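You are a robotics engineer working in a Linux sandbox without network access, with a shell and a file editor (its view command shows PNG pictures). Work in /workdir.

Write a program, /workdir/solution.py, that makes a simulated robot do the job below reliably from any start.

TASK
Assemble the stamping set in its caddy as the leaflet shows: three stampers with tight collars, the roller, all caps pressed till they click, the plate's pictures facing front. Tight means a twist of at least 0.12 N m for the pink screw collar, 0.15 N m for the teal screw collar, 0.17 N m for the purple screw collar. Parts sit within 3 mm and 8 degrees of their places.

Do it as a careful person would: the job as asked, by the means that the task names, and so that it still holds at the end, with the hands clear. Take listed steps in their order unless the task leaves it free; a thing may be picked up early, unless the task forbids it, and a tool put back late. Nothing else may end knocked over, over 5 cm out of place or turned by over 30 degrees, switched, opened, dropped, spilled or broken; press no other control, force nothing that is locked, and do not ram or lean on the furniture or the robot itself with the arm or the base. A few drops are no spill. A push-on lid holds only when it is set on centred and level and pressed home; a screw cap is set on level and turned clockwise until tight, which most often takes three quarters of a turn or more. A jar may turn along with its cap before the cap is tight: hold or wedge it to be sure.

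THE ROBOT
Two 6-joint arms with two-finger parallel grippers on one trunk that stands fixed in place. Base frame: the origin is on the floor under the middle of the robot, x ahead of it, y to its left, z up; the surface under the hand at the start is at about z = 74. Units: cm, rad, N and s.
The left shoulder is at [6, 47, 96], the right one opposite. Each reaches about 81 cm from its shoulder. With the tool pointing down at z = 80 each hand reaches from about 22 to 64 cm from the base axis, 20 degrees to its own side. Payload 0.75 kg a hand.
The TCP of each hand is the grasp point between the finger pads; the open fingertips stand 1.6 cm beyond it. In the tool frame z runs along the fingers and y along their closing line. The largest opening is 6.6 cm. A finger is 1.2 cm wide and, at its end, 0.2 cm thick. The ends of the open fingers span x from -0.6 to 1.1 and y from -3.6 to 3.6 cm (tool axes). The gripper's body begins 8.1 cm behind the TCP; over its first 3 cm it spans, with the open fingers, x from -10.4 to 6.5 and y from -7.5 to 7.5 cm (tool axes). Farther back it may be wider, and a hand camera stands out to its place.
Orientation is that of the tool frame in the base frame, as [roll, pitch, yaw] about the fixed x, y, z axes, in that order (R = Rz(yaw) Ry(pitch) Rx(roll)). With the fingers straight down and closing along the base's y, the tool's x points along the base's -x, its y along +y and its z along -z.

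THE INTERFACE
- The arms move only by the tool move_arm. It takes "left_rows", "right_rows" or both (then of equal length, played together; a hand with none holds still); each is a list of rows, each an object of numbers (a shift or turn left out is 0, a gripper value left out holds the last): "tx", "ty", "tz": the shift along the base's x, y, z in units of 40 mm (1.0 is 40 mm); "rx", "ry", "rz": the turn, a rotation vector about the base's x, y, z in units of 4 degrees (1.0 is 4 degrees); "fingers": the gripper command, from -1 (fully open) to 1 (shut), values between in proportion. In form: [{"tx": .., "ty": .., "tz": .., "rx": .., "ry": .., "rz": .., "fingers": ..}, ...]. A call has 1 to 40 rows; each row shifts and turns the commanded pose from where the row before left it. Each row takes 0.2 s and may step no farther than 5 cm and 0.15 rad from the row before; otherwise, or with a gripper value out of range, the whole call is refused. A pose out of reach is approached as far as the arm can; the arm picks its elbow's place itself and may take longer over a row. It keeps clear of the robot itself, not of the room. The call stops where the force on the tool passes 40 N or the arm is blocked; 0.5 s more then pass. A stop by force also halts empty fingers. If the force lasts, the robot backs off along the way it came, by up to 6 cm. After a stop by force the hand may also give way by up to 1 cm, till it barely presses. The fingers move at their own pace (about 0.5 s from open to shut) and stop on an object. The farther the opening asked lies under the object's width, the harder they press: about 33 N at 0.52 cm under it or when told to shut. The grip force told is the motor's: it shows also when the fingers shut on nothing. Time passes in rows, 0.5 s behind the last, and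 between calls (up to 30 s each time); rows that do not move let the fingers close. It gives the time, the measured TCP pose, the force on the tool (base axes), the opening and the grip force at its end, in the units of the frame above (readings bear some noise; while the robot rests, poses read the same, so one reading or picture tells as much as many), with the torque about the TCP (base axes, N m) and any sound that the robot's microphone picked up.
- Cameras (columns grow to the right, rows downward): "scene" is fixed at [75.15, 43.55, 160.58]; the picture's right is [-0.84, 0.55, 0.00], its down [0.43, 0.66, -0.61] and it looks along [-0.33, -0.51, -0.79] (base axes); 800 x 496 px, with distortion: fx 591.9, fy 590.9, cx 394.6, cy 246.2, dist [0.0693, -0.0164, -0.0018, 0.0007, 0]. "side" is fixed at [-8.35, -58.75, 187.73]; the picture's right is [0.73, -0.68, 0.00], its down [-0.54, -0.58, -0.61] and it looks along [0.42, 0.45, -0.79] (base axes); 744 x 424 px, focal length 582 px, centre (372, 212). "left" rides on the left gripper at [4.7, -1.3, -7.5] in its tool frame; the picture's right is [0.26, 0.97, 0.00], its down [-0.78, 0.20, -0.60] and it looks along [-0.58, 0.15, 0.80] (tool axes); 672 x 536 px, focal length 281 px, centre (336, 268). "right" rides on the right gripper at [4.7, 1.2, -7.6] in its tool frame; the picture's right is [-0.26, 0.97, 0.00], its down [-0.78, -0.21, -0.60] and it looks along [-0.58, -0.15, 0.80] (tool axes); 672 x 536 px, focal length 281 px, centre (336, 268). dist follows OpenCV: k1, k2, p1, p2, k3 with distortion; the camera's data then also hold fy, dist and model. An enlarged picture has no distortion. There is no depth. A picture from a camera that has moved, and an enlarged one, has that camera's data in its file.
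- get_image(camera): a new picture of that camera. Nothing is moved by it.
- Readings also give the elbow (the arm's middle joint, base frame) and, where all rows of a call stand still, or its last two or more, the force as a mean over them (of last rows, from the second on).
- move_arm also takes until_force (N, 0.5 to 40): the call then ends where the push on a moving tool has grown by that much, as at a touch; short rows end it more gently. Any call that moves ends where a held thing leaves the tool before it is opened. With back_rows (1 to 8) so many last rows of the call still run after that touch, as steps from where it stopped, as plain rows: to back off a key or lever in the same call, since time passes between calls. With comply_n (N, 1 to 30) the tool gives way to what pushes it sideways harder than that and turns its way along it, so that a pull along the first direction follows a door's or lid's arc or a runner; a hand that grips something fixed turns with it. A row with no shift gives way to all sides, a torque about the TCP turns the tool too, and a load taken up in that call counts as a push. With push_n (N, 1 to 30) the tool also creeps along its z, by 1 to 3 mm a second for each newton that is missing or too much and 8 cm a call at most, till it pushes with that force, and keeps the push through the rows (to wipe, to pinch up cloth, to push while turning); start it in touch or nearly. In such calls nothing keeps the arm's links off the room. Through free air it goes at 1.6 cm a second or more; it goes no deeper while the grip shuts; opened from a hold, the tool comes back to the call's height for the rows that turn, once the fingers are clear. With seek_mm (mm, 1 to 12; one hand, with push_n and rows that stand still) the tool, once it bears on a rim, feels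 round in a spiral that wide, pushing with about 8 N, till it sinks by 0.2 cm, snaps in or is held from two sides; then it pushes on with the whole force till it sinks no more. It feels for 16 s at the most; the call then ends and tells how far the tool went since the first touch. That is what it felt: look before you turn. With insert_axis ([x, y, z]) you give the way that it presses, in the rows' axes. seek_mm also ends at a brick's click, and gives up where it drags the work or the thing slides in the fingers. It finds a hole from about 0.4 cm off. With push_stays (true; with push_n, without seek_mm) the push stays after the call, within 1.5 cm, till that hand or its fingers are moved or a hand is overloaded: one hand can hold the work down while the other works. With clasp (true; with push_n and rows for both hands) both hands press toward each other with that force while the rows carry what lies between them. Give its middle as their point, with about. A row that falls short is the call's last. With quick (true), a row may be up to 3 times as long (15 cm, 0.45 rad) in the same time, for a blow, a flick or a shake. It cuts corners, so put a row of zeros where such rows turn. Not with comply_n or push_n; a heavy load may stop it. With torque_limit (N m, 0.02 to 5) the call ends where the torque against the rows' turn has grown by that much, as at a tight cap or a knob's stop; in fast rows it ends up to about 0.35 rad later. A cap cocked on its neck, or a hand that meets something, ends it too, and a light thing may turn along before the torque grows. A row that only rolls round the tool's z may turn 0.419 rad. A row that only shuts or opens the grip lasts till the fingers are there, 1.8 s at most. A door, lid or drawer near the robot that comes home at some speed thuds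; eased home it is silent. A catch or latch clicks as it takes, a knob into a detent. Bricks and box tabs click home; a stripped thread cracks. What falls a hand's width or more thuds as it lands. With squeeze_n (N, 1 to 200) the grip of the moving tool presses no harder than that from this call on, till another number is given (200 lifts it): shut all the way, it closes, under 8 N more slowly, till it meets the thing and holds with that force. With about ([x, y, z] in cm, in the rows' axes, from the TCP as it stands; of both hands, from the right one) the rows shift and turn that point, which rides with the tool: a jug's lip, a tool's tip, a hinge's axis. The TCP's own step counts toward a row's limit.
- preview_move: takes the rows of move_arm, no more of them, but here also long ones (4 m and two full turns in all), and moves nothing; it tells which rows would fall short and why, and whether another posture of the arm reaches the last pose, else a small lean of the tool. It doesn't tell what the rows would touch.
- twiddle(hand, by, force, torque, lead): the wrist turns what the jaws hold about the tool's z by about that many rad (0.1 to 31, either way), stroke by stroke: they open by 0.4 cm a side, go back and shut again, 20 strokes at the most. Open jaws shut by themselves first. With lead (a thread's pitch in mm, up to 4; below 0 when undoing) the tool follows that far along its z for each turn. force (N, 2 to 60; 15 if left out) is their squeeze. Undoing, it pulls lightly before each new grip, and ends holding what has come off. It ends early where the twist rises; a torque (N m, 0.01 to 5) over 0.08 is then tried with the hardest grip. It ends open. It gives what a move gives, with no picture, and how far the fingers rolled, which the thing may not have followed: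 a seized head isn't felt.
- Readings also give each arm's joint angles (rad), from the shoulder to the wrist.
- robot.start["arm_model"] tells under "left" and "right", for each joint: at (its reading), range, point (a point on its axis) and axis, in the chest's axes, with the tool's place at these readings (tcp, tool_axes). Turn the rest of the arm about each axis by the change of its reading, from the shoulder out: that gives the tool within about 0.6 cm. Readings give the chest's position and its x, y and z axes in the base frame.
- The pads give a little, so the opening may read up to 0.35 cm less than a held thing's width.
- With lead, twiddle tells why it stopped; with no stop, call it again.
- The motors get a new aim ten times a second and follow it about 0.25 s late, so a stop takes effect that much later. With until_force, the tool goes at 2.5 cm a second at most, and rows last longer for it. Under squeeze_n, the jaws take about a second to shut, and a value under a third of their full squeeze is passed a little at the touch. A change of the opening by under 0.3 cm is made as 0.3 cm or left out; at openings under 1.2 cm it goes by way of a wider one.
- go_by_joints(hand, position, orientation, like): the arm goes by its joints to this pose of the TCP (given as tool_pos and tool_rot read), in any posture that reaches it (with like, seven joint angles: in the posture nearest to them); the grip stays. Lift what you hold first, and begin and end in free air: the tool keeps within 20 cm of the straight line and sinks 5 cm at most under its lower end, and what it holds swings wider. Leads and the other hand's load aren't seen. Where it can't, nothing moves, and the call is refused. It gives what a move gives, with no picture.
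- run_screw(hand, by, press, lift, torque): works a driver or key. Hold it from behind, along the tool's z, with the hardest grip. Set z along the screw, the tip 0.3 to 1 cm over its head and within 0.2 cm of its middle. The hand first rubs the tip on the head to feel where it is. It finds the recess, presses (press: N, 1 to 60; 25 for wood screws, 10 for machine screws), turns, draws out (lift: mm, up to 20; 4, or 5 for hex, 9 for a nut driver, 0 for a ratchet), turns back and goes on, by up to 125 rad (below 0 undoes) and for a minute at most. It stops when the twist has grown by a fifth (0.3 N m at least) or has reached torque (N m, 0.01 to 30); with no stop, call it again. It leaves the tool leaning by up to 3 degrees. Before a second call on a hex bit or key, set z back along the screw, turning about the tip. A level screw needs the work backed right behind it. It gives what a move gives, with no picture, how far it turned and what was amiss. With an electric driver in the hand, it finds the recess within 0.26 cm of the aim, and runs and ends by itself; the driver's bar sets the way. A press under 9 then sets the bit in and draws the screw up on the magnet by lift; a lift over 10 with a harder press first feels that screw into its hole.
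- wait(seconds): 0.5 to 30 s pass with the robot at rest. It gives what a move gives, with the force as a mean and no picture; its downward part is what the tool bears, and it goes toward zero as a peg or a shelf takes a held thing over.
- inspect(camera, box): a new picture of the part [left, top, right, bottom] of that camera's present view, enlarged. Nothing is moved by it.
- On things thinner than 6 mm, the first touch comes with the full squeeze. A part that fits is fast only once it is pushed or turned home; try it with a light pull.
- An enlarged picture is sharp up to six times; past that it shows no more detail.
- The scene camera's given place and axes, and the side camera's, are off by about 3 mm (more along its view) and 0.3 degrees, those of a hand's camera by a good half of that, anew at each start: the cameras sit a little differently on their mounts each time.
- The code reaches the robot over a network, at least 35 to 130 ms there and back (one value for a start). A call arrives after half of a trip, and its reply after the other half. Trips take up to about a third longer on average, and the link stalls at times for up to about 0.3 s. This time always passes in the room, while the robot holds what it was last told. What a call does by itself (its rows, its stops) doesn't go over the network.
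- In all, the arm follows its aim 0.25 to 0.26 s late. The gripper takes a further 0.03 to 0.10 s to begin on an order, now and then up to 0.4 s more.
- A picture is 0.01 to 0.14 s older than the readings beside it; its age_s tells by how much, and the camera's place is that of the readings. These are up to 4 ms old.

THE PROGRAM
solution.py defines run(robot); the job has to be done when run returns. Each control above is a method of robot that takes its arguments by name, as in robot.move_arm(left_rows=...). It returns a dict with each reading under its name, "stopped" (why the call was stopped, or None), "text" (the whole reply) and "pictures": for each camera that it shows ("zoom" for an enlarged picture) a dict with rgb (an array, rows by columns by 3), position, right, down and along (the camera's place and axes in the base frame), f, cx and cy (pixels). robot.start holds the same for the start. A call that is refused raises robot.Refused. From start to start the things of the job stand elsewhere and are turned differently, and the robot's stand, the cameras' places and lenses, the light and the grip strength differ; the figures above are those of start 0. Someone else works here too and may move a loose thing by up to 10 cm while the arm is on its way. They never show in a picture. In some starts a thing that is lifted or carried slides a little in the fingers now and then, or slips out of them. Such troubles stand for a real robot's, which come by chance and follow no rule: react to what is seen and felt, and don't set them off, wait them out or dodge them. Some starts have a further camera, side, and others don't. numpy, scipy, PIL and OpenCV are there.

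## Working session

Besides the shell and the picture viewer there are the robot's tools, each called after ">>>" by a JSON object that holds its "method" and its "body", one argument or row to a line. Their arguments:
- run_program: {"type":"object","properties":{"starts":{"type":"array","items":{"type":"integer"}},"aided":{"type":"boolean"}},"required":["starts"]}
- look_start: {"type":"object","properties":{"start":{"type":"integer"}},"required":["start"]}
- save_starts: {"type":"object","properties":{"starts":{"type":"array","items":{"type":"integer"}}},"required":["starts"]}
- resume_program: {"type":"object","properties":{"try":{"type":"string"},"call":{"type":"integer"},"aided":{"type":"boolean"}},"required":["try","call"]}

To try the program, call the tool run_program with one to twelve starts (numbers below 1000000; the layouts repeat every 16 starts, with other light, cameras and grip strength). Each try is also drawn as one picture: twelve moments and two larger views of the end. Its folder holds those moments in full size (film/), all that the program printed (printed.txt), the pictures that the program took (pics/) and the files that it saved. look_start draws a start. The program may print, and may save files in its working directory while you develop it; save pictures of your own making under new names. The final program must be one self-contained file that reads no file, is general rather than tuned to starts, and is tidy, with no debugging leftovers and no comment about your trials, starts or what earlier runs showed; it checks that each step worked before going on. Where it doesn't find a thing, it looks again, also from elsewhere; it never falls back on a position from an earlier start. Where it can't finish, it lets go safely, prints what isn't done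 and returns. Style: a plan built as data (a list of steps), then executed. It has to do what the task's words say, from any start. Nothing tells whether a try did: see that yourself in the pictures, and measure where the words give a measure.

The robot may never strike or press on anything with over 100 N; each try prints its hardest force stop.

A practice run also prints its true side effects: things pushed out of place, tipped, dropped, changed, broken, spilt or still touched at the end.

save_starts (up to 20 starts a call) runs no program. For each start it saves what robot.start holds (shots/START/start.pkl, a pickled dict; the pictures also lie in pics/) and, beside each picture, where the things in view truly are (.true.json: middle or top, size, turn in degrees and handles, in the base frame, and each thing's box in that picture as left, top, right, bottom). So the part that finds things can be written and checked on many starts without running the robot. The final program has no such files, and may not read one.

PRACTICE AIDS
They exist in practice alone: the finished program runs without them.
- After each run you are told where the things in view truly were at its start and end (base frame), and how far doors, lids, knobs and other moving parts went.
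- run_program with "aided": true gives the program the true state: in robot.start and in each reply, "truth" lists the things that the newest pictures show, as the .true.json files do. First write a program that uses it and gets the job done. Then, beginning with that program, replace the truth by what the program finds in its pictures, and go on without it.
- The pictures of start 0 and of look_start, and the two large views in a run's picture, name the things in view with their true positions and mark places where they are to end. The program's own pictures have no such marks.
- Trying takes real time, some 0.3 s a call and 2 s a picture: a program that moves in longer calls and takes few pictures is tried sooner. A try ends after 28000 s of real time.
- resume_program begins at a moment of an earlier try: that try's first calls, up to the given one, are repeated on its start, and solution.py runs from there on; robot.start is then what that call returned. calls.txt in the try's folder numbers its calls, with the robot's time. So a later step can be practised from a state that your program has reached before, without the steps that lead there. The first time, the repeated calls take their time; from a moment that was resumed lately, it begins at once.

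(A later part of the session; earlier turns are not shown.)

```bash
cd /workdir; cat src/50_hand.py; cat build.py
```

```text
# ---------------------------------------------------------------- a hand

FULL_OPENING, FULL_SQUEEZE = 6.6, 200
PAD = np.array([0.45, 0.0, 0.9])
FINGERTIP = np.array([0.85, 0.0, 1.5])
# Sections of a finger in the tool frame: z, x from and to, inner and outer face beyond half the opening.
FINGER = np.array([(1.5, -0.15, 1.05, 0.0, 0.25), (-5.5, -2.2, 3.1, 0.5, 2.7), (-8.1, -2.2, 3.1, 0.5, 2.7)])
# The rail, the two camera blocks and the wrist: opposite corners in the tool frame.
GRIPPER_BOXES = np.array([[(-2.2, -7.5, -11), (3.1, 7.5, -8)], [(4.2, -2.4, -10.2), (6.5, 2.4, -7.9)],
                          [(-11.4, -2.5, -15), (-6, 2.5, -10.5)], [(-3.7, -3, -23), (2.5, 3, -11)]])
JOINT_STIFFNESS = np.array([150.0, 330.0, 220.0, 40.0, 85.0, 12.0])
ROW_KEYS, ROW_UNITS = ('tx', 'ty', 'tz', 'rx', 'ry', 'rz'), np.r_[[4.0] * 3, [rad(4.0)] * 3]


def finger_corners(opening, side):
    return np.array([(x, side * (opening / 2 + y), z) for z, *sizes in FINGER for x in sizes[:2] for y in sizes[2:]])


def finger_points(opening):
    """Points all over both fingers, in the tool frame."""
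    points = []
    for z in (1.5, 0.7, -0.3, -1.5, -3.0, -5.5, -8.1):
        _, back, front, inner, outer = (np.interp(-z, -FINGER[:, 0], column) for column in FINGER.T)
        points += [(x, side * (opening / 2 + y), z)
                   for x in np.linspace(back, front, 3) for y in (inner, outer) for side in (-1, 1)]
    return np.array(points)


def box_points(low, high):
    """Points on the faces of a box."""
    grid = np.array(list(itertools.product(*(np.linspace(a, b, int((b - a) / 3.1) + 2) for a, b in zip(low, high)))))
    return grid[(np.isclose(grid, low) | np.isclose(grid, high)).any(1)]


GRIPPER_BODY = np.concatenate([box_points(*box) for box in GRIPPER_BOXES])


def gripper_points(opening):
    return np.r_[finger_points(opening), GRIPPER_BODY]


def sticking(q):
    """Middle and half width of the band, from a joint's aim, in which friction lets it come to rest."""
    weight = gravity_torque(q)
    middle = np.array([0, 3.5, 8, 0, -1, 1]) + np.array([0, 1.84, 0, 13, 10, 0]) * weight
    half = np.array([3, 4.5, 7.5, 3, 4, 3]) + np.array([0, 1.06, 0, 0, 0, 0]) * np.abs(weight)
    return middle / 1000, half / 1000


class Link:
    """The robot, its latest readings and the sounds heard so far."""

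    def __init__(self, robot):
        self.robot, self.reading, self.sounds = robot, robot.start, []

    def call(self, control, **arguments):
        try:
            reply = getattr(self.robot, control)(**arguments)
        except self.robot.Refused as refusal:
            raise Trouble(f'{control} was refused: {refusal}') from refusal
        if 'left_tool_pos' in reply:
            self.reading = reply
        self.sounds += [line for line in reply.get('text', '').splitlines() if line.startswith('heard')]
        return reply

    def picture(self, camera, box=None):
        if box is None:
            return self.call('get_image', camera=camera)['pictures'][camera]
        return self.call('inspect', camera=camera, box=[int(round(v)) for v in box])['pictures']['zoom']


class Hand:
    """Moves one arm. Poses are true ones: the arm model stands between them and the readings.

    The intent is where the joints are meant to be. The aim, which the robot is told, lies beyond it
    by their sag, by their friction (side says which way each last ran) and by the trim that landing finds.
    """

    def __init__(self, link, name):
        self.link, self.name, self.left = link, name, 1 if name == 'left' else -1
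        start = link.reading
        shoulder = np.add(start['arm_model'][name]['point'][1], start['chest position'])
        picture = start['pictures'][name] if name in start['pictures'] else link.picture(name)
        self.model = ArmModel(shoulder, inv(self.read_pose) @ upright_pose(camera_of(picture)))
        self.intent = self.aim = self.q
        self.side, self.trim, self.fix = np.zeros(6), np.zeros(6), np.eye(4)
        self.part, self.hold, self.hold_score, self.bumped = None, None, 0.0, False
        self.parked = False

    def reading(self, key):
        return np.array(self.link.reading[f'{self.name}_{key}'], float)

    @property
    def read_pose(self):
        return make_pose(self.reading('tool_pos'), Rotation.from_euler('xyz', self.reading('tool_rot')).as_matrix())

    @property
    def q(self):
        return self.model.joints_as_read(self.read_pose)

    @property
    def pose(self):
        return self.pose_at(self.q)

    @property
    def opening(self):
        return float(self.reading('width'))

    def pose_at(self, q):
        return self.fix @ self.model.tool(q)

    def solve(self, pose):
        return self.model.solve(inv(self.fix) @ pose)

    def hulls(self):
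        """Corners of convex bodies that enclose the gripper and the arm."""
        elbow, wrist, _ = chain(self.q)
        joints = self.model.shoulder + np.array([np.zeros(3), elbow, wrist])
        links = [np.r_[a + 5.5 * BOX_CORNERS, b + 5.5 * BOX_CORNERS] for a, b in zip(joints, joints[1:])]
        boxes = [box.mean(0) + BOX_CORNERS * (box[1] - box[0] + 2) / 2 for box in GRIPPER_BOXES]
        return links + [apply(self.pose, body) for body in boxes + [finger_corners(self.opening, side) for side in (-1, 1)]]

    def send(self, aims, opening=None, **options):
        """Sends one row for each aim; after a stop the arm is left where it is."""
        for first in range(0, len(aims), 40):
            batch = chain(np.array([self.aim, *aims[first:first + 40]]))[2]
            rows = [dict(zip(ROW_KEYS, map(float, step))) for step in twist_to(batch[:-1], batch[1:]) / ROW_UNITS]
            if opening is not None:
                rows[0]['fingers'] = float(np.clip(1 - 2 * opening / FULL_OPENING, -1, 1))
            stopped = self.link.call('move_arm', **{self.name + '_rows': rows}, **options)['stopped']
            self.aim = aims[first:first + 40][-1]
            if stopped:
                self.anchor()
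                raise Trouble(stopped)

    def restate(self):
        """Tells the robot the aim anew, since rows tell only steps and their errors add up."""
        pose = self.model.as_read(self.aim)
        try:
            self.link.call('go_by_joints', hand=self.name, position=pose[:3, 3].tolist(),
                           orientation=Rotation.from_matrix(pose[:3, :3]).as_euler('xyz').tolist(),
                           like=self.reading('joint angles').tolist())
        except Trouble:
            return False
        return True

    def anchor(self):
        """Holds the arm where it is."""
        self.intent, self.side = self.q, np.zeros(6)
        self.aim = self.intent - sticking(self.intent)[0]
        if not self.restate():
            self.aim = self.q

    def aims_along(self, path, push):
        """Aims that take the joints along a path while the tool pushes down with this force."""
        corners = np.array([self.intent, *path])
        fine = np.concatenate([np.linspace(a, b, int(np.abs(b - a).max() / 0.01) + 3)[1:]
                               for a, b in zip(corners, corners[1:])])
        sides = []
        for step in np.diff(fine, axis=0, prepend=corners[:1]):
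            self.side = np.clip(self.side + step / 0.003, -1, 1)
            sides.append(self.side)
        self.intent = fine[-1]
        middle, half = sticking(fine)
        aims = fine - middle + np.array(sides) * half - self.trim
        return aims - np.array([jacobian(q)[2] for q in fine]) * push / 100 / JOINT_STIFFNESS if push else aims

    def rows_along(self, path, speed, spin=0.13, push=0.0):
        """The aims of rows that follow a path by at most speed cm and spin rad each."""
        aims = np.r_[self.aim[None], self.aims_along(path, push)]
        steps = twist_to(chain(aims[:-1])[2], chain(aims[1:])[2])
        effort = np.max([norm(steps[:, :3], axis=1) / speed, norm(steps[:, 3:], axis=1) / spin,
                         np.abs(np.diff(aims, axis=0)).max(1) / 0.2], 0)
        run = np.r_[0, np.cumsum(effort + 1e-9)]
        places = np.linspace(0, run[-1], int(np.ceil(run[-1])) + 1)[1:]
        return list(np.array([np.interp(places, run, angles) for angles in aims.T]).T)

    def follow(self, path, speed=3.0, spin=0.13, push=0.0):
        aims = self.rows_along(path, speed, spin, push)
        self.parked = False
        self.send(aims + aims[-1:])

    def joints_for(self, poses):
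        """Joint angles for poses; at a joint's limit the pads keep their place and the tool turns instead."""
        wanted = poses
        for _ in range(4):
            q = np.clip(self.solve(wanted), JOINT_LOW - 0.08, JOINT_HIGH + 0.03)
            reached = self.pose_at(q)
            wanted = shift((apply(poses, PAD[None]) - apply(reached, PAD[None]))[..., 0, :]) @ reached
        return q

    def glide(self, goal, speed=1.2, push=0.0):
        """Goes straight to a pose."""
        start = self.pose_at(self.intent)
        twist = twist_to(start, goal)
        count = int(max(norm(twist[:3]) / 0.7, norm(twist[3:]) / 0.08)) + 1
        self.follow(self.joints_for(nudge(start, np.linspace(0, 1, count + 1)[1:, None] * twist)), speed, 0.1, push)

    def rise(self, height):
        self.glide(shift(height * Z) @ self.pose_at(self.intent))

    def set_fingers(self, opening, squeeze=FULL_SQUEEZE):
        self.send([self.aim] * 2, opening, squeeze_n=squeeze)

    def relax(self):
        """Stops pushing and pulling."""
        self.intent, self.side = self.q, np.zeros(6)
        self.follow([self.intent], 0.8)

    def land(self, goal, point=PAD, tolerance=0.06, tries=4, onward=(0, 0, -1.2, 0, 0, 0)):
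        """Comes to a pose in free air till this point of the tool is there.

        The joints stick, so each try backs off and comes in with every joint running as it will for the onward twist.
        """
        target = self.joints_for(goal)
        way = np.linalg.solve(jacobian(target), onward)
        way *= min(1.0, 0.1 / np.abs(way).max())
        run_up = way + np.where(way < -1e-3, -1, 1) * np.maximum(0.012 - np.abs(way), 0)
        for attempt in range(tries):
            self.follow([target - run_up], 1.5, 0.1)
            self.follow([target - way / 2, target], 0.45, 0.03)
            error = (apply(self.pose, point[None]) - apply(goal, point[None]))[0]
            if norm(error[:2]) < tolerance and abs(error[2]) < 2.5 * tolerance:
                break
            if attempt < tries - 1:
                self.trim = np.clip(self.trim + (self.q - target) * (0.7 if attempt else 1.0), -0.03, 0.03)


import glob,sys
parts=[open(f).read() for f in sorted(glob.glob('/workdir/src/[0-9]*.py'))]
body=''.join(parts).rstrip()+'\n'
open('/workdir/dev/lib.py','w').write(body)
if len(sys.argv)>1:
    extra='' if sys.argv[1]=='final' else '\n\nCFG=dict(%s)\n'%(sys.argv[2] if len(sys.argv)>2 else '')+open(f'/workdir/dev/{sys.argv[1]}.py').read()
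    open('/workdir/solution.py','w').write(body+extra)
```

```bash
cd /workdir; cat dev/exp_body.py; cat dev/rec.py
```

```text
# ---- insertion experiments (practice only)
class Regrasp(Exception): pass
def aims_sharp(self, path, push):
    corners = np.array([self.intent, *path])
    fine = np.concatenate([np.linspace(a, b, int(np.abs(b - a).max() / 0.01) + 3)[1:] for a, b in zip(corners, corners[1:])])
    sides = []
    for step in np.diff(fine, axis=0, prepend=corners[:1]):
        self.side = np.clip(self.side + step / D.ramp, -1, 1); sides.append(self.side)
    self.intent = fine[-1]; middle, half = sticking(fine)
    aims = fine - middle + np.array(sides) * half - self.trim
    return aims - np.array([jacobian(q)[2] for q in fine]) * push / 100 / JOINT_STIFFNESS if push else aims
D.ramp=0.003; Hand.aims_along=aims_sharp
TOUCH={'barrel':1.6,'collar':0.85,'handle':2.0,'jelly':0.8}
def s_plain(A,h,goal,touch,end):
    h.glide(shift(end*Z)@goal@inv(h.hold),0.3)
def s_helix(r,pitch):
    def f(A,h,goal,touch,end):
        tool=goal@inv(h.hold); top=touch+.25; hs=np.arange(top,end,-pitch/12); ang=(top-hs)/pitch*2*np.pi
        rr=r*ramp(ang,0,3)*ramp(ang,ang[-1],ang[-1]-3)
        D.ramp=.0007; h.follow(h.joints_for(shift(rr[:,None]*compass(ang)+hs[:,None]*Z)@tool),0.35); D.ramp=.003
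    return f
def s_twist(deg,late=False):
    def f(A,h,goal,touch,end):
        hs=np.linspace(touch+.25,end,13); ang=rad(np.linspace(0,deg,13))
        if late: hs=np.r_[np.linspace(touch+.25,end+.1,5),np.linspace(end+.1,end,8)]; ang=rad(np.r_[[0]*5,np.linspace(0,deg,9)[1:]])
        h.follow(h.joints_for(shift(hs[:,None]*Z)@goal@turn(Z,-ang)@inv(h.hold)),0.3,0.04)
    return f
def s_rock(deg):
    def f(A,h,goal,touch,end):
        hs=np.linspace(touch+.25,end,33); ang=rad(deg)*np.sin(np.linspace(0,8*np.pi,33))
        h.follow(h.joints_for(shift(hs[:,None]*Z)@goal@turn(Z,-ang)@inv(h.hold)),0.3,0.03)
    return f
def s_push(F):
    def f(A,h,goal,touch,end):
        tool=goal@inv(h.hold); h.glide(shift((touch-.25)*Z)@tool,0.3)
        for k in range(2):
            h.glide(shift((min(A.height_over(h,goal),touch)-.1)*Z)@tool,0.3,push=F)
        if A.height_over(h,goal)<touch-.35: h.glide(shift(end*Z)@tool,0.3)
    return f
STRAT={'plain':s_plain,'helix':s_helix(.14,.14),'twist':s_twist(35),'late':s_twist(35,True),'rock':s_rock(3),'push':s_push(5)}
_set_down=Assembler.set_down
def exp_set_down(A,route,step,grasp,places):
    hand,part=grasp.hand,route.part; kind=part.shape.kind; todo=D.todo.get(kind)
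    if not todo or len(places)==1: return _set_down(A,route,step,grasp,places)
    while todo:
        place,goal=route.choose_place(hand,grasp.grip,places)
        if place is None or not place.is_seat: return _set_down(A,route,step,grasp,places)
        name,along,across=todo.pop(0); tool=goal@inv(hand.hold)
        A.travel(hand,shift((place.entry+2)*Z)@tool)
        u=unit((tool[:3,:3]@(PAD-hand.model.mount[:3,3]))*[1,1,0]); v=np.cross(Z,u)
        g=A.line_up(hand,place,shift(along*u+across*v)@goal,None)
        if g is None: continue
        def tru(n,p):
            t=D.tr[n]; d=np.array(t['centre'])+D.off-p; return '%.1f %.1f %.1f t%d'%(d@u,d@v,d[2],t['tilt'])
        mid=part.shape.middle_at(goal); t0=tru(part.name,mid); touch=TOUCH[kind]; end=touch-D.cfg.get('over',.55)
        STRAT[name](A,hand,g,touch,end)
        hgt=A.height_over(hand,g); d=(hand.pose@hand.hold)[:3,3]-g[:3,3]; A.look(hand); t=D.tr[part.name]; t1=tru(part.name,mid); th=t['centre'][2]-mid[2]; tl=t['tilt']
        b=' base t%d'%D.tr[step.base]['tilt'] if step.base else ''
        hand.relax(); hand.glide(shift((place.entry+1.5-hgt)*Z)@hand.pose,0.6); hand.bumped=True; A.measure_held(hand,A.look(hand))
        nod=D.tr[part.name]['tilt']; under=' '.join('%s %.1f t%d'%(p.shape.kind,D.tr[p.name]['centre'][2]-p.middle[2],D.tr[p.name]['tilt']) for p in place.stack if abs(D.tr[p.name]['centre'][2]-p.middle[2])>.15 or D.tr[p.name]['tilt']>1)
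        say('TRIAL',part.name,name,'%.2f %.2f'%(along,across),'lag %.2f truelag %.2f tilt %d'%(hgt-end,th-end,tl),'| from',t0,'to',t1,'defl %.2f %.2f'%(d@u,d@v),b,'after t%d'%nod,under,'#%d'%D.n)
        if under and any(abs(D.tr[p.name]['centre'][2]-p.middle[2])>.35 or D.tr[p.name]['tilt']>3 for p in place.stack): raise Halt()
        if nod>3: return _set_down(A,route,step,grasp,places[-1:])
    if kind=='collar': _set_down(A,route,step,grasp,places[-1:]); raise Halt()
    return _set_down(A,route,step,grasp,places[-1:])
Assembler.set_down=exp_set_down
def old_lower(A,hand,goal,patience):
    tool=goal@inv(hand.hold); top=A.height_over(hand,goal)
    for height in np.r_[np.arange(top-0.9,0.25,-0.8),-0.1]:
        hand.glide(shift(height*Z)@tool,0.3)
        if A.height_over(hand,goal)-height>.45: break
    return A.height_over(hand,goal)
Assembler.lower=old_lower; wrapm(Assembler,'lower',on_lower,lowered)
AIMS=((0,0,0),(-.12,0,0),(.1,0,0),(-.05,.12,0),(-.05,-.12,0)); MOST_TRIES=30
_run=run
def run(robot):
    seed=int(abs(robot.start['left_tool_pos'][0]*1000+robot.start['right_tool_pos'][1]*7000+np.asarray(robot.start['pictures']['scene']['rgb']).sum()%997)); rng=np.random.default_rng(seed)
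    c=seed%3; CFG['skip']=[i for i in range(23) if i not in(c,3+c,6+2*c)]; D.todo={}
    for kind,(names,offs) in CFG['plan'].items():
        t=[(n,a,b) for n in names for a,b in offs]; D.todo[kind]=[t[i] for i in rng.permutation(len(t))]
    _run(robot)
import pickle, time, json, traceback, os
np.set_printoptions(precision=2, suppress=True, linewidth=220)
NAMES={'pink stamper barrel':'pink barrel','teal stamper barrel':'teal barrel','purple stamper barrel':'purple barrel','small jelly head':'pink jelly','medium jelly head':'teal jelly','large jelly head':'purple jelly','pink screw collar':'pink collar','teal screw collar':'teal collar','purple screw collar':'purple collar','pink dust cap':'pink cap','teal dust cap':'teal cap','purple dust cap':'purple cap','roller handle':'handle','refill roll':'roll','yellow end cap':'end cap','winter picture plate':'plate'}
class D:
    busy=None; dirty=set(); n=0; tr={}; looks=[]; log=None; A=None; off=np.zeros(3); cfg={}; troubles=[]; notes=[]
def say(*a): print(*a,file=D.log,flush=True)
def wrapm(cls,name,before=None,after=None):
    raw=cls.__dict__[name]; static=isinstance(raw,staticmethod); f=getattr(cls,name)
    def g(*a,**k):
        if before: before(*a,**k)
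        r=f(*a,**k)
        if after: after(r,*a,**k)
        return r
    setattr(cls,name,staticmethod(g) if static else g)
def terr(part,pose=None):
    t=D.tr.get(part.name); pose=part.pose if pose is None else pose
    if not t or pose is None: return ''
    e=part.shape.middle_at(pose)-D.off-t['centre']; s=' err %s tilt %.0f/%d'%(e,np.degrees(np.arccos(np.clip(pose[2,2],-1,1))),t['tilt'])
    if part.shape.kind=='barrel' and t['tilt']<30: s+=' dyaw %.0f'%wrap(np.degrees(heading(pose[:3,0]))-t['yaw']-30,60)
    return s
def on_call(r,link,control,**k):
    D.n+=1
    if 'truth' in r:
        for t in r['truth']:
            n=NAMES.get(t['name'],t['name']); o=D.tr.get(n); D.tr[n]=t
            if o and n!=D.busy and n not in D.dirty and (norm(np.subtract(t['centre'],o['centre']))>.45 or abs(t['tilt']-o['tilt'])>10): say('   #%d MOVED'%D.n,n,o['centre'],o['tilt'],'->',t['centre'],t['tilt'])
            if n!=D.busy: D.dirty.discard(n)
    h=[l for l in r.get('text','').split('\n') if l.startswith('heard') or 'short' in l]
    if r.get('stopped') or h: say('   #%d'%D.n,control,'STOP' if r.get('stopped') else '',(r.get('stopped') or '')[:110],' / '.join(h)[:150])
wrapm(Link,'call',after=on_call)
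def snapshot(A): return {n:(None if p.pose is None else p.pose.copy(),p.placed,p.score) for n,p in A.scene.parts.items()}
def on_look(v,A,h):
    D.looks.append(dict(n=D.n,hand=h.name,pose=v.pose,tool=h.pose,opening=h.opening,parts=snapshot(A),truth=dict(D.tr),caddy=A.scene.caddy,leaflet=A.scene.leaflet,held=h.part and h.part.name,off=D.off,q=h.q))
    e=twist_to(h.model.predict(h.q)[0],v.pose)
    if not h.model.sightings or not np.allclose(h.model.sightings[-1][0],h.q): say('   #%d look %s: not registered'%(D.n,h.name))
    elif norm(e[:3])>.25: say('   #%d look %s fix'%(D.n,h.name),e[:3],np.degrees(e[3:]))
wrapm(Rig,'look',after=on_look)
wrapm(Scene,'slide_caddy',lambda S,p: say('   #%d caddy slid'%D.n,twist_to(S.caddy,p)))
def on_caddy(A,*a,**k):
    c=A.scene.board[:3,3]; D.off=c-np.r_[np.round((c[:2]-[53.5,-2])/5)*5+[53.5,-2],77.2]; D.t=time.time()
def on_survey(r,A,*a,**k):
    say(' #%d survey %.0fs'%(D.n,time.time()-D.t),'caddy',A.scene.caddy[:3,3],'leaflet',None if A.scene.leaflet is None else A.scene.leaflet[:2,3])
    for n,p in A.scene.parts.items():
        t=D.tr.get(n)
        if p.placed: continue
        if p.pose is None: say('    LOST',n,t and t['centre'])
        elif p.score<.7 or p.pose[2,2]<.98 or (t and norm(p.middle-D.off-t['centre'])>.6): say('    %s %s s%.2f az %.0f'%(n,p.middle,p.score,np.degrees(heading(p.pose[:3,2]))),terr(p))
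wrapm(Rig,'survey',on_caddy,on_survey)
wrapm(Rig,'locate',after=lambda r,A,h,p,*a,**k: say('  #%d locate s%.2f'%(D.n,p.score),p.middle,terr(p)))
wrapm(Rig,'measure_held',after=lambda r,A,h,v,**k: say('  #%d held s%.2f sup%.2f w%.2f'%(D.n,r.score,r.support,h.opening),'foot',h.hold[:3,3],terr(h.part)))
import sys
def caller(k=3): return sys._getframe(k).f_code.co_name
def on_fit(r,F,v,p,pose,*a,**k):
    if caller() in('stray','tighten','check_seated','judge','<genexpr>'): say('  #%d %s %s s%.2f sup%.2f moved'%(D.n,caller(),p.name,r.score,r.support),r.pose[:3,3]-pose[:3,3],terr(p,r.pose))
wrapm(Finder,'fit_standing',after=on_fit); wrapm(Finder,'fit_berthed',after=on_fit)
def on_pick(A,p,*a): D.busy=p.name; D.dirty.add(p.name)
wrapm(Assembler,'pick',on_pick); wrapm(Assembler,'square_up',on_pick)
def on_down(r,h,T,rise):
    e=(apply(h.pose,PAD[None])-apply(T,PAD[None]))[0]
    if norm(e)>.25 or D.cfg.get('verbose'): say('  #%d down'%D.n,e,h.q,'F',h.reading('contact_force'))
wrapm(Assembler,'come_down',after=on_down)
wrapm(Assembler,'back_off',lambda A:setattr(D,'busy',None))
def resid(h):
    m,half=sticking(h.intent); return ((h.q-(h.aim+m-h.side*half))*1e3).round()
def after_restate(r,h):
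    if D.cfg.get('verbose') or not r or abs(resid(h)-D.r0).max()>12: say('     restate',r,h.name,D.r0,'->',resid(h))
wrapm(Hand,'restate',lambda h:setattr(D,'r0',resid(h)),after_restate)
def tool_text(h,T): return '%s tilt %.0f az %.0f camz %.1f q %s'%(h.name,np.degrees(np.arccos(-T[2,2])),np.degrees(heading(T[:3,2])),T[2,0],h.solve(T))
wrapm(Route,'choose_grasp',lambda R:setattr(D,'t',time.time()),lambda g,R: say('  grasp',tool_text(g.hand,g.tool),'h%.1f'%g.grip.height,'skew %.0f'%np.degrees(g.grip.skew) if g.grip.skew else '','rise %.1f'%g.rise,len(R.places),'%.1fs'%(time.time()-D.t)))
wrapm(Route,'choose_place',after=lambda r,R,h,g,P: say('  place','NONE' if r[0] is None else ('seat' if r[0].is_seat else 'rest %s up %s v%.1f'%(r[1][:3,3],r[1][:3,2],r[0].value))+' '+tool_text(h,r[1]@inv(h.hold))))
_land=Hand.land
def land(h,goal,point=PAD,*a,**k):
    n=D.n; _land(h,goal,point,*a,**k); e=(apply(h.pose,point[None])-apply(goal,point[None]))[0]
    if norm(e[:2])>.15 or D.cfg.get('verbose'): say('     land',(D.n-n)//2,e,'trim',(h.trim*1e3).round())
Hand.land=land
def on_lower(A,h,g,p):
    D.notes.clear(); D.g=g; t=D.tr.get(h.part.name)
    say('  #%d lower from'%D.n,(h.pose@h.hold)[:3,3]-g[:3,3],np.degrees(twist_to(g,h.pose@h.hold)[3:]).round(1),'true',t and np.array(t['centre'])+D.off-h.part.shape.middle_at(g))
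def lowered(r,A,h,g,p):
    say('  #%d lowered %.2f'%(D.n,r),(h.pose@h.hold)[:3,3]-g[:3,3],'F',h.reading('contact_force'),'lags',' '.join(D.notes[1:-1])); D.notes.clear()
wrapm(Assembler,'lower',on_lower,lowered)
wrapm(Assembler,'height_over',after=lambda r,h,g: D.notes.append('%.0f'%(100*(h.pose[2,3]-h.pose_at(h.intent)[2,3]))))
wrapm(Assembler,'line_up',after=lambda r,*a: r is None and say('  #%d NOT LINED UP'%D.n))
wrapm(Assembler,'resistance',after=lambda r,h: D.notes.append('%.2f'%r))
def on_stroke(r,A,h,c,*a): say('  #%d stroke %.0f w%.2f'%(D.n,np.degrees(A.turned[c]),h.opening),' '.join(D.notes),'TIGHT' if r else ''); D.notes.clear()
wrapm(Assembler,'stroke',lambda *a:D.notes.clear(),on_stroke)
def save_state(A,i):
    hs=[({k:v for k,v in h.__dict__.items() if k not in('link','model','part')},h.model.__dict__) for h in A.hands]
    pickle.dump((D.n,hs,A.scene.caddy,A.scene.leaflet,snapshot(A),[PLAN.index(s) for s in A.done],{p.name:v for p,v in A.turned.items()},A.fixed_cameras,D.off,D.tr,[p.name for p in A.fast],{n:p.berths for n,p in A.scene.parts.items()},A.fixed_poses,A.scene.board),open(f'state{i}_{D.n}.pkl','wb'))
def load_state(robot,path):
    D.n,hs,cad,lf,snap,done,turned,cams,D.off,D.tr,*more=pickle.load(open(path,'rb'))
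    A=Assembler.__new__(Assembler); A.link=Link(robot); A.hands=[]; A.fixed_cameras=cams
    for a,b in hs:
        h=Hand.__new__(Hand); h.__dict__.update(a); h.link=A.link; h.part=None; h.hold_score=0; h.bumped=False; h.model=ArmModel.__new__(ArmModel); h.model.__dict__.update(b); A.hands.append(h)
    A.scene=Scene(cad); A.scene.leaflet=lf; A.finder=Finder(A.scene)
    for n,(pose,pl,sc) in snap.items(): p=A.scene.parts[n]; p.pose,p.placed,p.score=pose,pl,sc
    A.tries=Counter(); A.fast={A.scene.parts[n] for n in (more[0] if more else [])}
    if more:
        for n,b in more[1].items(): A.scene.parts[n].berths=b
    A.fixed_poses={}
    if len(more)>2: A.fixed_poses,A.scene.board=more[2:4]
    A.done={PLAN[i] for i in done}; A.turned={A.scene.parts[n]:v for n,v in turned.items()}; A.prepare=lambda:None
    return A
class Halt(Exception): pass
def wrap_action(name):
    f=getattr(Assembler,name)
    def g(A,step):
        i=PLAN.index(step)
        if i<D.cfg.get('first',0) or i in D.cfg.get('skip',[]): return
        if step.stage>D.cfg.get('last',99): raise Halt()
        D.busy=step.part if name!='put' else None; save_state(A,i); say('STEP %d %s %s #%d t%.0f'%(i,name,step.part,D.n,A.link.reading['time']))
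        try: f(A,step)
        except SETBACKS as t:
            if not isinstance(t,Trouble): say(traceback.format_exc())
            say(' TROUBLE #%d'%D.n,t); D.troubles.append('%d#%d %s'%(i,D.n,str(t)[:70]))
            if len(D.troubles)>=D.cfg.get('troubles',99): raise Halt()
            raise
        t=D.tr.get(step.part)
        if t: say('  => truth',t['centre'],'tilt',t['tilt'],'yaw',t['yaw'],'off seat',np.array(t['centre'])+D.off-A.seat_of(step)[:3,3]-A.scene.parts[step.part].shape.middle)
    setattr(Assembler,name,g)
for _n in('put','tighten','press'): wrap_action(_n)
def run(robot):
    D.log=open('log.txt','w'); D.cfg=CFG; t0=time.time()
    D.tr={NAMES.get(t['name'],t['name']):t for t in robot.start.get('truth',[])}
    A=load_state(robot,CFG['state']) if CFG.get('state') else Assembler(robot)
    try: A.assemble()
    except Halt: pass
    except Exception: say(traceback.format_exc()); print(traceback.format_exc()[-600:])
    for h in A.hands:
        if not h.parked: print('not parked',h.name)
    pickle.dump(D.looks,open('looks.pkl','wb'))
    print('done',len(A.done),'of',len(PLAN),'calls',D.n,'real %.0f'%(time.time()-t0),D.troubles)
```

```bash
cd /workdir; cat src/55_planner.py src/60_rig.py
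```

```text
# ---------------------------------------------------------------- choosing grasps

SPINS, LEANS = rad(np.arange(0, 360, 15)), rad(np.arange(-150, 151, 7.5))
MOST_TILT, FINGER_ROOM, REGRASP_COST = rad(62), 1.7, 7.0
JOINT_COMFORT = np.array([0.2, 0.2, 0.3, 0.8, 0.3, 0.4])


def opening_for(grip):
    return min(grip.width + FINGER_ROOM + 8 * abs(grip.skew), FULL_OPENING)


def lookout(tool, rise):
    """A pose this much higher than the tool's, from which its camera still sees what lay between the fingers."""
    return shift(rise * (1 + 0.5 * tool[..., 2, 2:3]) * Z) @ tool @ shift(-0.5 * rise * Z)


def squeeze_cost(room, least, ample, weight):
    return np.where(room < least, np.inf, weight * ramp(room, ample, least) ** 2)


def station_cost(scene, hand, tools, opening, rise, stack, carried=None, strained=False):
    """How bad it is to bring the tool straight down, from this high, to each of these poses.

    The parts of the stack are the ones worked on; the fingers may come close to them.
    Strained, the arm goes right up to its joints' limits and the camera's housing may graze the caddy.
    """
    tilts = np.arccos(np.clip(-tools[:, 2, 2], -1, 1))
    costs = np.where(tilts > MOST_TILT, np.inf, 0.6 * (tilts / MOST_TILT) ** 2 + 4 * np.abs(tools[:, 2, 1]))
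    outline, worst = gripper_points(opening), np.zeros(len(tools))
    give = 0.7 * strained * (outline[:, 0] > 6)
    for station in (tools, shift(0.4 * rise * Z) @ tools, shift(rise * Z) @ tools, lookout(tools, rise + 2)):
        alive = np.flatnonzero(np.isfinite(costs + worst))
        q = hand.model.solve(station[alive])
        cost = squeeze_cost((np.minimum(q - JOINT_LOW, JOINT_HIGH - q) + 0.032 * strained) / JOINT_COMFORT, 0, 1, 2.5).sum(1)
        reached = np.isfinite(cost)
        points = apply(station[alive[reached]], outline)
        cost[reached] += squeeze_cost((scene.over_ground(points, stack) + give).min(1), 0.1, 0.45 + 0.7 * strained, 3)
        cost[reached] += squeeze_cost(scene.to_obstacles(points, [carried, *stack], 1.6).min(1), 0.25, 1.6, 5)
        worst[alive] = np.maximum(worst[alive], cost)
    return costs + worst


def grasps_on(shape):
    """Tool poses in a part's frame, by grip, spin and lean, and what speaks against each."""
    poses, costs = [], []
    for grip in shape.grips:
        tools = shift(grip.height * Z + grip.aside * Y) @ tool_frame(SPINS[:, None], LEANS) @ shift(-PAD - grip.short * Z)
        fits = shape_distance(shape, np.eye(4), apply(tools, finger_points(grip.width + 0.2))).min(-1) > 0
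        if shape.kind == 'plate':
            fits &= np.abs(tools[..., 0, 1]) > 0.99
        poses.append(tools)
        costs.append(np.where(fits, grip.cost, np.inf))
    return np.array(poses), np.array(costs)


@dataclass(eq=False)
class Place:
    """Where a part may be put: its pose, how deep it sinks in there, on what, and the cost still to come."""
    pose: np.ndarray
    entry: float = 0.0
    stack: tuple = ()
    value: float = 0.0
    is_seat: bool = False


@dataclass
class Grasp:
    hand: Hand
    tool: np.ndarray
    grip: Grip
    rise: float


class Route:
    """Chooses the hand and the grasp that take a part to its seat, by way of rests on the board if need be."""

    def __init__(self, scene, hands, part, seats):
        self.scene, self.hands, self.part, self.places = scene, hands, part, list(seats)
        self.grasps, self.dislikes = grasps_on(part.shape)
        self.onward = np.min([self.fold(self.table(seat)) + seat.value for seat in seats], 0)

    def rise(self, place, grip):
        """How far the hand has to come up to clear the part, or for the part to come clear."""
        top = apply(place.pose, self.part.shape.points)[:, 2].max()
        return max(top - apply(place.pose, grip.height * Z[None])[0, 2] + 1.6, place.entry + 0.6)

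    def cost(self, hand, place, tools, grip):
        there = Part(self.part.name, self.part.shape, place.pose)

        def station(poses):
            return station_cost(self.scene, hand, poses, opening_for(grip), self.rise(place, grip),
                                (there, *place.stack), self.part)

        costs = station(tools)
        if place.is_seat:
            sight = unit(tools[:, :3, :3] @ (hand.model.mount[:3, 3] - PAD))
            costs += np.minimum(((np.arcsin(sight[:, 2]) - rad(38)) / rad(25)) ** 2, 2.5)
            costs += ramp(tools[:, 2, 0], 0, 0.5) + 1.5 * ramp(tools[:, 2, 2], -0.75, -0.45)
            if self.part.shape.kind == 'collar':
                costs += np.minimum(station(place.pose @ turn(Z, rad(-45)) @ inv(place.pose) @ tools), 3)
        return costs

    def table(self, place):
        """The cost of every hand and grasp for the part in this place."""
        costs = np.full((len(self.hands), *self.dislikes.shape), np.inf)
        for (h, hand), (g, grip) in itertools.product(enumerate(self.hands), enumerate(self.part.shape.grips)):
            usable = np.isfinite(self.dislikes[g])
            costs[h, g][usable] = self.cost(hand, place, place.pose @ self.grasps[g][usable], grip)
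        return costs

    def fold(self, costs):
        """The costs if the part may be put down with any spin that leaves it the same."""
        period = max(1, round(self.part.shape.symmetry / SPINS[1]))
        return np.tile(costs.reshape(*costs.shape[:2], -1, period, len(LEANS)).min(2), (len(SPINS) // period, 1))

    def free_spots(self):
        """A few spots on the board with the most room round them."""
        grid = np.array(list(itertools.product(np.arange(-17, 7, 1.5), np.arange(-28, 29, 2.0), [BOARD_TOP])))
        spots = apply(self.scene.board, grid)
        room = np.min([self.scene.to_obstacles(spots + Z, [self.part], 7.0), -self.scene.inset(CADDY_BOX, spots),
                       self.scene.inset(BOARD_BOX, spots) + 1], 0)
        chosen = []
        for index in np.argsort(-room):
            if room[index] > self.part.shape.radius + 1 and all(norm(spots[index] - spot) > 9 for spot in chosen):
                chosen.append(spots[index])
        return chosen[:5]

    def add_rests(self, tilts):
        """Brings rests on the board into play, each valued by the cheapest way on from there."""
        shape, rests = self.part.shape, []
        for spot, tilt in itertools.product(self.free_spots(), tilts):
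            for yaw in rad(np.arange(0, 360, 30)) if tilt else [0.0]:
                pose = shape.resting(spot, rad(tilt), yaw)
                points = apply(pose, shape.points)
                if min(self.scene.to_obstacles(points, [self.part]).min(), -self.scene.inset(CADDY_BOX, points).max(),
                       self.scene.inset(BOARD_BOX, points).min() + 0.5) > 0.8:
                    rests.append(Place(pose))
        tables = [self.table(rest) for rest in rests]
        for _ in range(3):
            for rest, table in zip(rests, tables):
                rest.value = (table + self.dislikes + self.onward).min() + REGRASP_COST * (1 if rest.pose[2, 2] > 0.9 else 1.3)
                self.onward = np.minimum(self.onward, self.fold(table) + rest.value)
        self.places += [rest for rest in rests if np.isfinite(rest.value)]

    def choose_grasp(self):
        """The best grasp for the part as it lies; a hand that is at work likes to stay as it is."""
        place, shape = self.origin(), self.part.shape
        taking = self.table(place) + self.dislikes
        for h, hand in enumerate(self.hands):
            if not hand.parked and norm(hand.pose[:3, 3] - self.part.middle) < 15:
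                turned = norm(twist_to(hand.pose, place.pose @ self.grasps)[..., 3:], axis=-1)
                taking[h] += np.minimum(2 * turned, 1.0) - 1.0
        if (taking + self.onward).min() > REGRASP_COST + 3 and all(place.is_seat for place in self.places):
            self.add_rests([tilt for tilt in shape.rests[:2] if tilt == 0 or place.pose[2, 2] < 0.7])
        totals = taking + self.onward
        if not np.isfinite(totals.min()):
            return self.strained_grasp(place)
        h, g, s, k = np.unravel_index(totals.argmin(), totals.shape)
        return Grasp(self.hands[h], place.pose @ self.grasps[g, s, k], shape.grips[g], self.rise(place, shape.grips[g]))

    def strained_grasp(self, place):
        """A grasp at the very limit of reach. It may come askew to a lying part, which the closing fingers then turn."""
        shape, axis = self.part.shape, place.pose[:3, 2]
        azimuths, tilts = (a.ravel() for a in np.meshgrid(rad(np.arange(0, 360, 5)), rad(np.arange(-60, 61, 1.5))))
        skews = wrap(azimuths - heading(axis), np.pi) * (abs(axis[2]) < 0.7)
        there, options = Part(self.part.name, shape, place.pose), []
        for hand, grip in itertools.product(self.hands, shape.grips if shape.kind != 'plate' else []):
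            heights = grip.height + (shape.height / 2 - grip.height) * np.abs(skews) / rad(100)
            tools = shift(apply(place.pose, heights[:, None] * Z) + 0.3 * Z) @ tool_frame(azimuths, tilts) @ shift(-PAD - 0.2 * Z)
            costs = station_cost(self.scene, hand, tools, FULL_OPENING, self.rise(place, grip), (there, *place.stack), self.part, True)
            costs += np.where(np.abs(skews) < rad(50), 3 * np.abs(skews), np.inf)
            best = costs.argmin()
            options.append((costs[best], Grasp(hand, tools[best], replace(grip, skew=skews[best]), self.rise(place, grip))))
        cost, grasp = min(options, key=lambda option: option[0], default=(np.inf, None))
        if not np.isfinite(cost):
            raise Trouble(f'no grasp takes the {self.part.name} to its place')
        return grasp

    def origin(self):
        """The part's present place; it may stand in a holder or sit askew in its seat."""
        seat = self.places[0]
        if self.part.shape.alike(seat.pose, self.part.pose):
            return Place(self.part.pose, seat.entry, seat.stack, value=100.0)
        held_up = min(box_distance(*self.scene.fixture(box), self.part.pose[:3, 3]) for box in (PLATE_HOLDER, HANDLE_BLOCK))
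        return Place(self.part.pose, 2.0 if held_up < 0.5 else 0.0, value=100.0)

    def choose_place(self, hand, grip, places):
        """The best of these places for the part as it is held, and the pose that it is to have there."""
        spins = turn(Z, np.arange(0, 2 * np.pi - 0.01, self.part.shape.symmetry or rad(7.5)))
        best = (np.inf, None, None)
        for place in sorted(places, key=lambda place: place.value):
            if place.value < best[0]:
                costs = self.cost(hand, place, place.pose @ spins @ inv(hand.hold), grip) + place.value
                if costs.min() < best[0]:
                    best = (costs.min(), place, place.pose @ spins[costs.argmin()])
        return best[1:]


def work_poses(scene, hand, spot, point, opening, stack):
    """Tool poses, by tilt and azimuth, that put a point of the tool on a spot, and their costs."""
    azimuths = heading(spot - hand.model.shoulder) + rad(np.arange(-90, 91, 7.5))
    tools = shift(spot) @ tool_frame(azimuths, rad(np.arange(10, 41, 6))[:, None]) @ shift(-point)
    costs = station_cost(scene, hand, tools.reshape(-1, 4, 4), opening, 2.5, stack)
    return tools, costs.reshape(tools.shape[:2])


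def choose_stroke(scene, hands, spot, opening, stack):
    """The hand, its first pose and the angle for clockwise strokes about the vertical through a spot."""
    options = []
    for hand in hands:
        tools, costs = work_poses(scene, hand, spot, PAD, opening, stack)
        for steps in (4, 6, 8, 10, 12, 14):
            worst = np.lib.stride_tricks.sliding_window_view(costs, steps + 1, axis=1).max(-1)
            tilt, last = np.unravel_index(worst.argmin(), worst.shape)
            options.append((worst.min() + 30 / steps, hand, tools[tilt, last + steps], steps * rad(7.5)))
    cost, *choice = min(options, key=lambda option: option[0])
    if not np.isfinite(cost):
        raise Trouble('no hand has room to turn the collar')
    return choice


def choose_press(scene, hands, spot, stack):
    """The hand and its pose for pressing a spot with the shut fingers."""
    options = []
    for hand in hands:
        tools, costs = work_poses(scene, hand, spot + 0.6 * Z, FINGERTIP, 0.0, stack)
        options.append((costs.min(), hand, shift(-0.6 * Z) @ tools[np.unravel_index(costs.argmin(), costs.shape)]))
    cost, *choice = min(options, key=lambda option: option[0])
    if not np.isfinite(cost):
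        raise Trouble('no hand has room to press the cap')
    return choice


# ---------------------------------------------------------------- moving about and looking

# Views for a hand: the pad's place in the caddy's frame, and the tool's tilt, roll and swing in degrees.
# They are given for the left hand and mirrored for the right.
CALIBRATION_VIEWS = (((-12, 10, 20), 10, 0, 0), ((-6, 6, 14), 25, -40, 10), ((-8, 12, 13), 10, 50, 0),
                     ((-2, 2, 13), 35, 0, -20), ((-8, 16, 13), 0, -80, 0), ((-10, 0, 13), 20, 40, 0))
SEARCH_VIEWS = (((-8, 22, 24), 15, -30, 0), ((2, 24, 22), 35, 0, 0), ((-4, 34, 18), 10, 0, 0),
                ((-16, 24, 22), 0, 60, 0), ((-16, 2, 24), 10, 0, 0), ((0, 4, 18), 30, 0, 0))
PARKING_PLACE = np.array([15.0, 21.0, 104.0])
FIXED_CAMERA_DOUBT = np.diag([0.4] * 3 + [0.006] * 3)


class Rig:
    """The two hands and the cameras in the scene."""

    def __init__(self, robot):
        self.link = Link(robot)
        self.hands = [Hand(self.link, name) for name in ('left', 'right')]
        self.fixed_cameras = [name for name in ('scene', 'side') if name in robot.start['pictures']]
        self.scene, self.finder, self.fixed_poses = None, None, {}

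    def prepare(self):
        """Finds the caddy, calibrates both arms on it and finds the parts."""
        for hand in self.hands:
            hand.anchor()
            hand.set_fingers(FULL_OPENING)
            hand.follow([hand.joints_for(self.parking_pose(hand))])
            hand.parked = True
        for camera in self.fixed_cameras * 2:
            caddy = find_caddy(self.fixed_view(camera))
            if caddy is not None:
                break
        else:
            raise Trouble('the caddy is not to be seen')
        self.scene = Scene(caddy)
        self.finder = Finder(self.scene)
        views = self.tour(CALIBRATION_VIEWS)
        if not all(hand.model.calibrated for hand in self.hands):
            views += self.tour(SEARCH_VIEWS + CALIBRATION_VIEWS)
        self.scene.leaflet = find_leaflet(views, caddy)
        self.survey(self.overview() + [views])

    @staticmethod
    def parking_pose(hand):
        place = PARKING_PLACE * [1, hand.left, 1]
        return shift(place) @ tool_frame(heading(place - hand.model.shoulder), 0.0)

    def travel(self, hand, goal):
        """Goes by the joints to a pose, rising on the way as little as keeps the hand and its load clear."""
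        for other in self.hands:
            if other is not hand:
                self.park(other)
        self.swing(hand, goal)

    def park(self, hand):
        if not hand.parked:
            self.swing(hand, self.parking_pose(hand))
            hand.parked = True

    def swing(self, hand, goal):
        points, wanted = gripper_points(hand.opening), 4.5
        if hand.part:
            points, wanted = np.r_[points, apply(hand.hold, hand.part.shape.points[::3])], 2.0
        hand.fix, hand.trim = np.eye(4), 0.3 * hand.trim
        ends = np.array([hand.intent, hand.joints_for(goal)])
        for lift in np.arange(0, 0.5, 0.03):
            high = lifted(ends, lift)
            swept = apply(hand.model.tool(np.linspace(*high, 30)), points)
            if min(self.scene.to_obstacles(swept, [hand.part], wanted).min(), self.scene.over_ground(swept).min()) >= wanted:
                break
        for corner, speed in ((high[0], 2.0), (high[1], 3.0), (ends[1], 2.0)):
            if np.abs(corner - hand.intent).max() > 0.002:
                hand.follow([corner], speed)
        hand.restate()

    def hide_arms(self, view, hands, margin):
        for hand in hands:
            for hull in hand.hulls():
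                view.hide(hull, margin)

    def fixed_view(self, camera):
        picture = self.link.picture(camera)
        view = View(picture, self.fixed_poses.get(camera, upright_pose(camera_of(picture))))
        self.hide_arms(view, self.hands, 1)
        return view

    def tiles(self, camera):
        """Enlarged views of the board and the table round it."""
        whole, tiles = self.fixed_view(camera), []
        if camera in self.fixed_poses:
            self.follow_caddy(whole, 0.02 * FIXED_CAMERA_DOUBT, 1.5)
        elif self.register(whole, FIXED_CAMERA_DOUBT, untouched=True, least=0.5):
            self.fixed_poses[camera] = whole.pose
        for x, y in itertools.product((-17, 8), (-29, 0, 29)):
            pixels = whole.project(apply(self.scene.board, np.array([x, y, 0]) + BOX_CORNERS * [15, 18, 3.2]))
            low, high = np.maximum(pixels.min(0), 0), np.minimum(pixels.max(0), whole.clear.shape[::-1])
            if (high - low).min() > 20:
                tiles.append(View(self.link.picture(camera, np.r_[low, high]), whole.pose))
                self.hide_arms(tiles[-1], self.hands, 3)
        return tiles

    def free_of_parts(self, view):
        mask = view.clear.copy()
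        self.scene.cover(view, self.scene.standing(), 0.25, mask)
        for box in (PLATE_HOLDER, HANDLE_BLOCK):
            self.scene.cover_box(view, self.scene.fixture(box), 0.2, mask)
        return mask

    def register(self, view, doubt, untouched=False, least=LEAST_SUPPORT):
        """Corrects a view's pose, off by the doubt's twists, by the caddy; gives the fit if it holds."""
        mask = self.free_of_parts(view)
        fit = fit_caddy(view, self.scene.caddy, doubt, mask, untouched)
        if not untouched and fit.count > 45 and fit.support < 0.8 and self.follow_caddy(view, doubt, 0.5):
            fit = fit_caddy(view, self.scene.caddy, doubt, mask)
        if fit.count < 25 or fit.support < least:
            return None
        view.pose, view.registered = self.scene.caddy @ inv(fit.pose) @ view.pose, True
        return fit

    def follow_caddy(self, view, doubt, reach):
        """Looks whether the caddy has slid, by about this reach."""
        freedom = np.c_[doubt, sliding_freedom(view, self.scene.caddy, reach)]
        fit = fit_caddy(view, self.scene.caddy, freedom, self.free_of_parts(view))
        slid = fit.count > 45 and fit.support > SURE_SUPPORT and norm(twist_to(fit.pose, self.scene.caddy) * [1, 1, 0, 0, 0, 12]) > 0.25
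        if slid:
            self.scene.slide_caddy(fit.pose)
        return slid

    def look(self, hand):
        """A view from a hand's camera; where it shows the caddy, it also tells where the hand truly is."""
        picture, q = self.link.picture(hand.name), hand.q
        pose, covariance = hand.model.predict(q)
        view = View(picture, pose)
        for side in (-1, 1):
            view.hide(apply(hand.model.tool(q), finger_corners(hand.opening, side)), 6)
        self.hide_arms(view, [other for other in self.hands if other is not hand], 3)
        if hand.part:
            hand.part.pose = hand.model.tool(q) @ hand.hold
        untouched = not any(part.pose is not None for part in self.scene.parts.values())
        fit = self.register(view, np.linalg.cholesky(covariance), untouched, SURE_SUPPORT if untouched else LEAST_SUPPORT)
        if fit:
            hand.model.learn(q, view.pose, fit.information)
        hand.fix = view.pose @ inv(hand.model.predict(q)[0])
        if hand.part:
            hand.part.pose = hand.pose @ hand.hold
        return view

    def tour(self, stations):
        views = []
        for hand in self.hands:
            for place, tilt, roll, swing in stations:
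                spot = apply(self.scene.board, np.array([place]) * [1, hand.left, 1])[0]
                azimuth = heading(spot - hand.model.shoulder) + rad(swing) * hand.left
                pose = shift(spot) @ tool_frame(azimuth, rad(tilt), rad(roll) * hand.left) @ shift(-PAD)
                if within_limits(hand.model.solve(pose)):
                    self.travel(hand, pose)
                    known, view = len(hand.model.sightings), self.look(hand)
                    if hand.model.calibrated or len(hand.model.sightings) > known:
                        views.append(view)
        return views

    def overview(self):
        """The enlarged views of each fixed camera, with both hands out of the way."""
        for hand in self.hands:
            self.park(hand)
        return [self.tiles(camera) for camera in self.fixed_cameras]

    def survey(self, groups):
        """Checks that the loose parts are where they were, and searches for those that are not."""
        loose = [part for part in self.scene.parts.values() if not part.placed]
        for part in loose:
            if part.pose is not None:
                part.score = self.finder.confirm(sum(groups, []), part, part.pose).score
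        self.finder.search(groups, loose)
        if any(part.pose is None or part.score < LEAST_SCORE + 0.08 for part in loose):
            self.finder.search([self.tour(SEARCH_VIEWS), *groups], loose)
        for part in loose:
            if part.pose is None and part.berths:
                part.pose = part.berths[-1]

    def locate(self, hand, part):
        """Measures a loose part from close by; if it has been moved, looks for it round there."""
        view, was = self.look(hand), part.middle
        sighting = self.finder.identify(view, part, was, 2.0, thorough=True)
        unchanged = self.finder.fit_resting(view, part, part.pose, 1.0)
        if unchanged.score + 0.3 * max(part.score - 0.5, 0) > sighting.score:
            sighting = unchanged
        if sighting.score < FAIR_SCORE:
            part.pose = None
            elsewhere = [self.finder.identify(view, part, seed, 1.5 + 0.35 * part.shape.height, thorough=True)
                         for seed in self.finder.seeds(view, part.shape.colour) if norm(seed - was) < 14]
            sighting = max([sighting] + [s for s in elsewhere if s.score > FAIR_SCORE], key=lambda s: s.score)
        if sighting.score < LEAST_SCORE:
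            raise Trouble(f'the {part.name} is not where it was')
        part.pose, part.score = sighting.pose, sighting.score

    def measure_held(self, hand, view, grounded=False):
        """Measures how a part sits in the fingers; it may have slid, or nodded about the line between the pads."""
        part, tool = hand.part, hand.pose
        axis, closing, pad = part.pose[:3, 2], tool[:3, 1], apply(tool, PAD[None])[0]
        crop = self.finder.close_window(view, part, part.pose)

        def fit(shifts, nod, reach, nodded=0.0):
            spin = 0.0 if part.shape.kind != 'barrel' else 0.12 if grounded else 0.03
            turns = np.c_[closing * nod, axis * spin, np.cross(axis, closing) * (0.04 if grounded else 0.012)]
            freedom = np.block([[shifts, np.zeros((3, 3))], [np.zeros((3, 3)), turns]])
            return self.finder.refine(crop, part, shift(pad) @ turn(closing, nodded) @ shift(-pad) @ part.pose, freedom, reach, pad)

        sighting = fit(np.diag([0.2, 0.2, 0.06]), 0.05, 0.45) if grounded else fit(tool[:3, :3] * 0.05, 0.025, 0.25)
        if grounded or sighting.score < hand.hold_score - 0.03:
            free = grounded or hand.bumped
            nods = (0.0, -0.25, 0.25) if free and part.shape.kind != 'plate' else (0.0,)
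            slid = max((fit(tool[:3, :3] * [0.3, 0.1, 0.3], 0.12 if free else 0.05, 0.6, nod) for nod in nods), key=lambda s: s.score)
            sighting = slid if slid.score > sighting.score + (0.05 if hand.bumped else 0.09) else sighting
        if sighting.score > 0.3:
            part.pose, hand.hold = sighting.pose, inv(tool) @ sighting.pose
        hand.hold_score = max(sighting.score, 0.0 if grounded else hand.hold_score)
        return sighting
```

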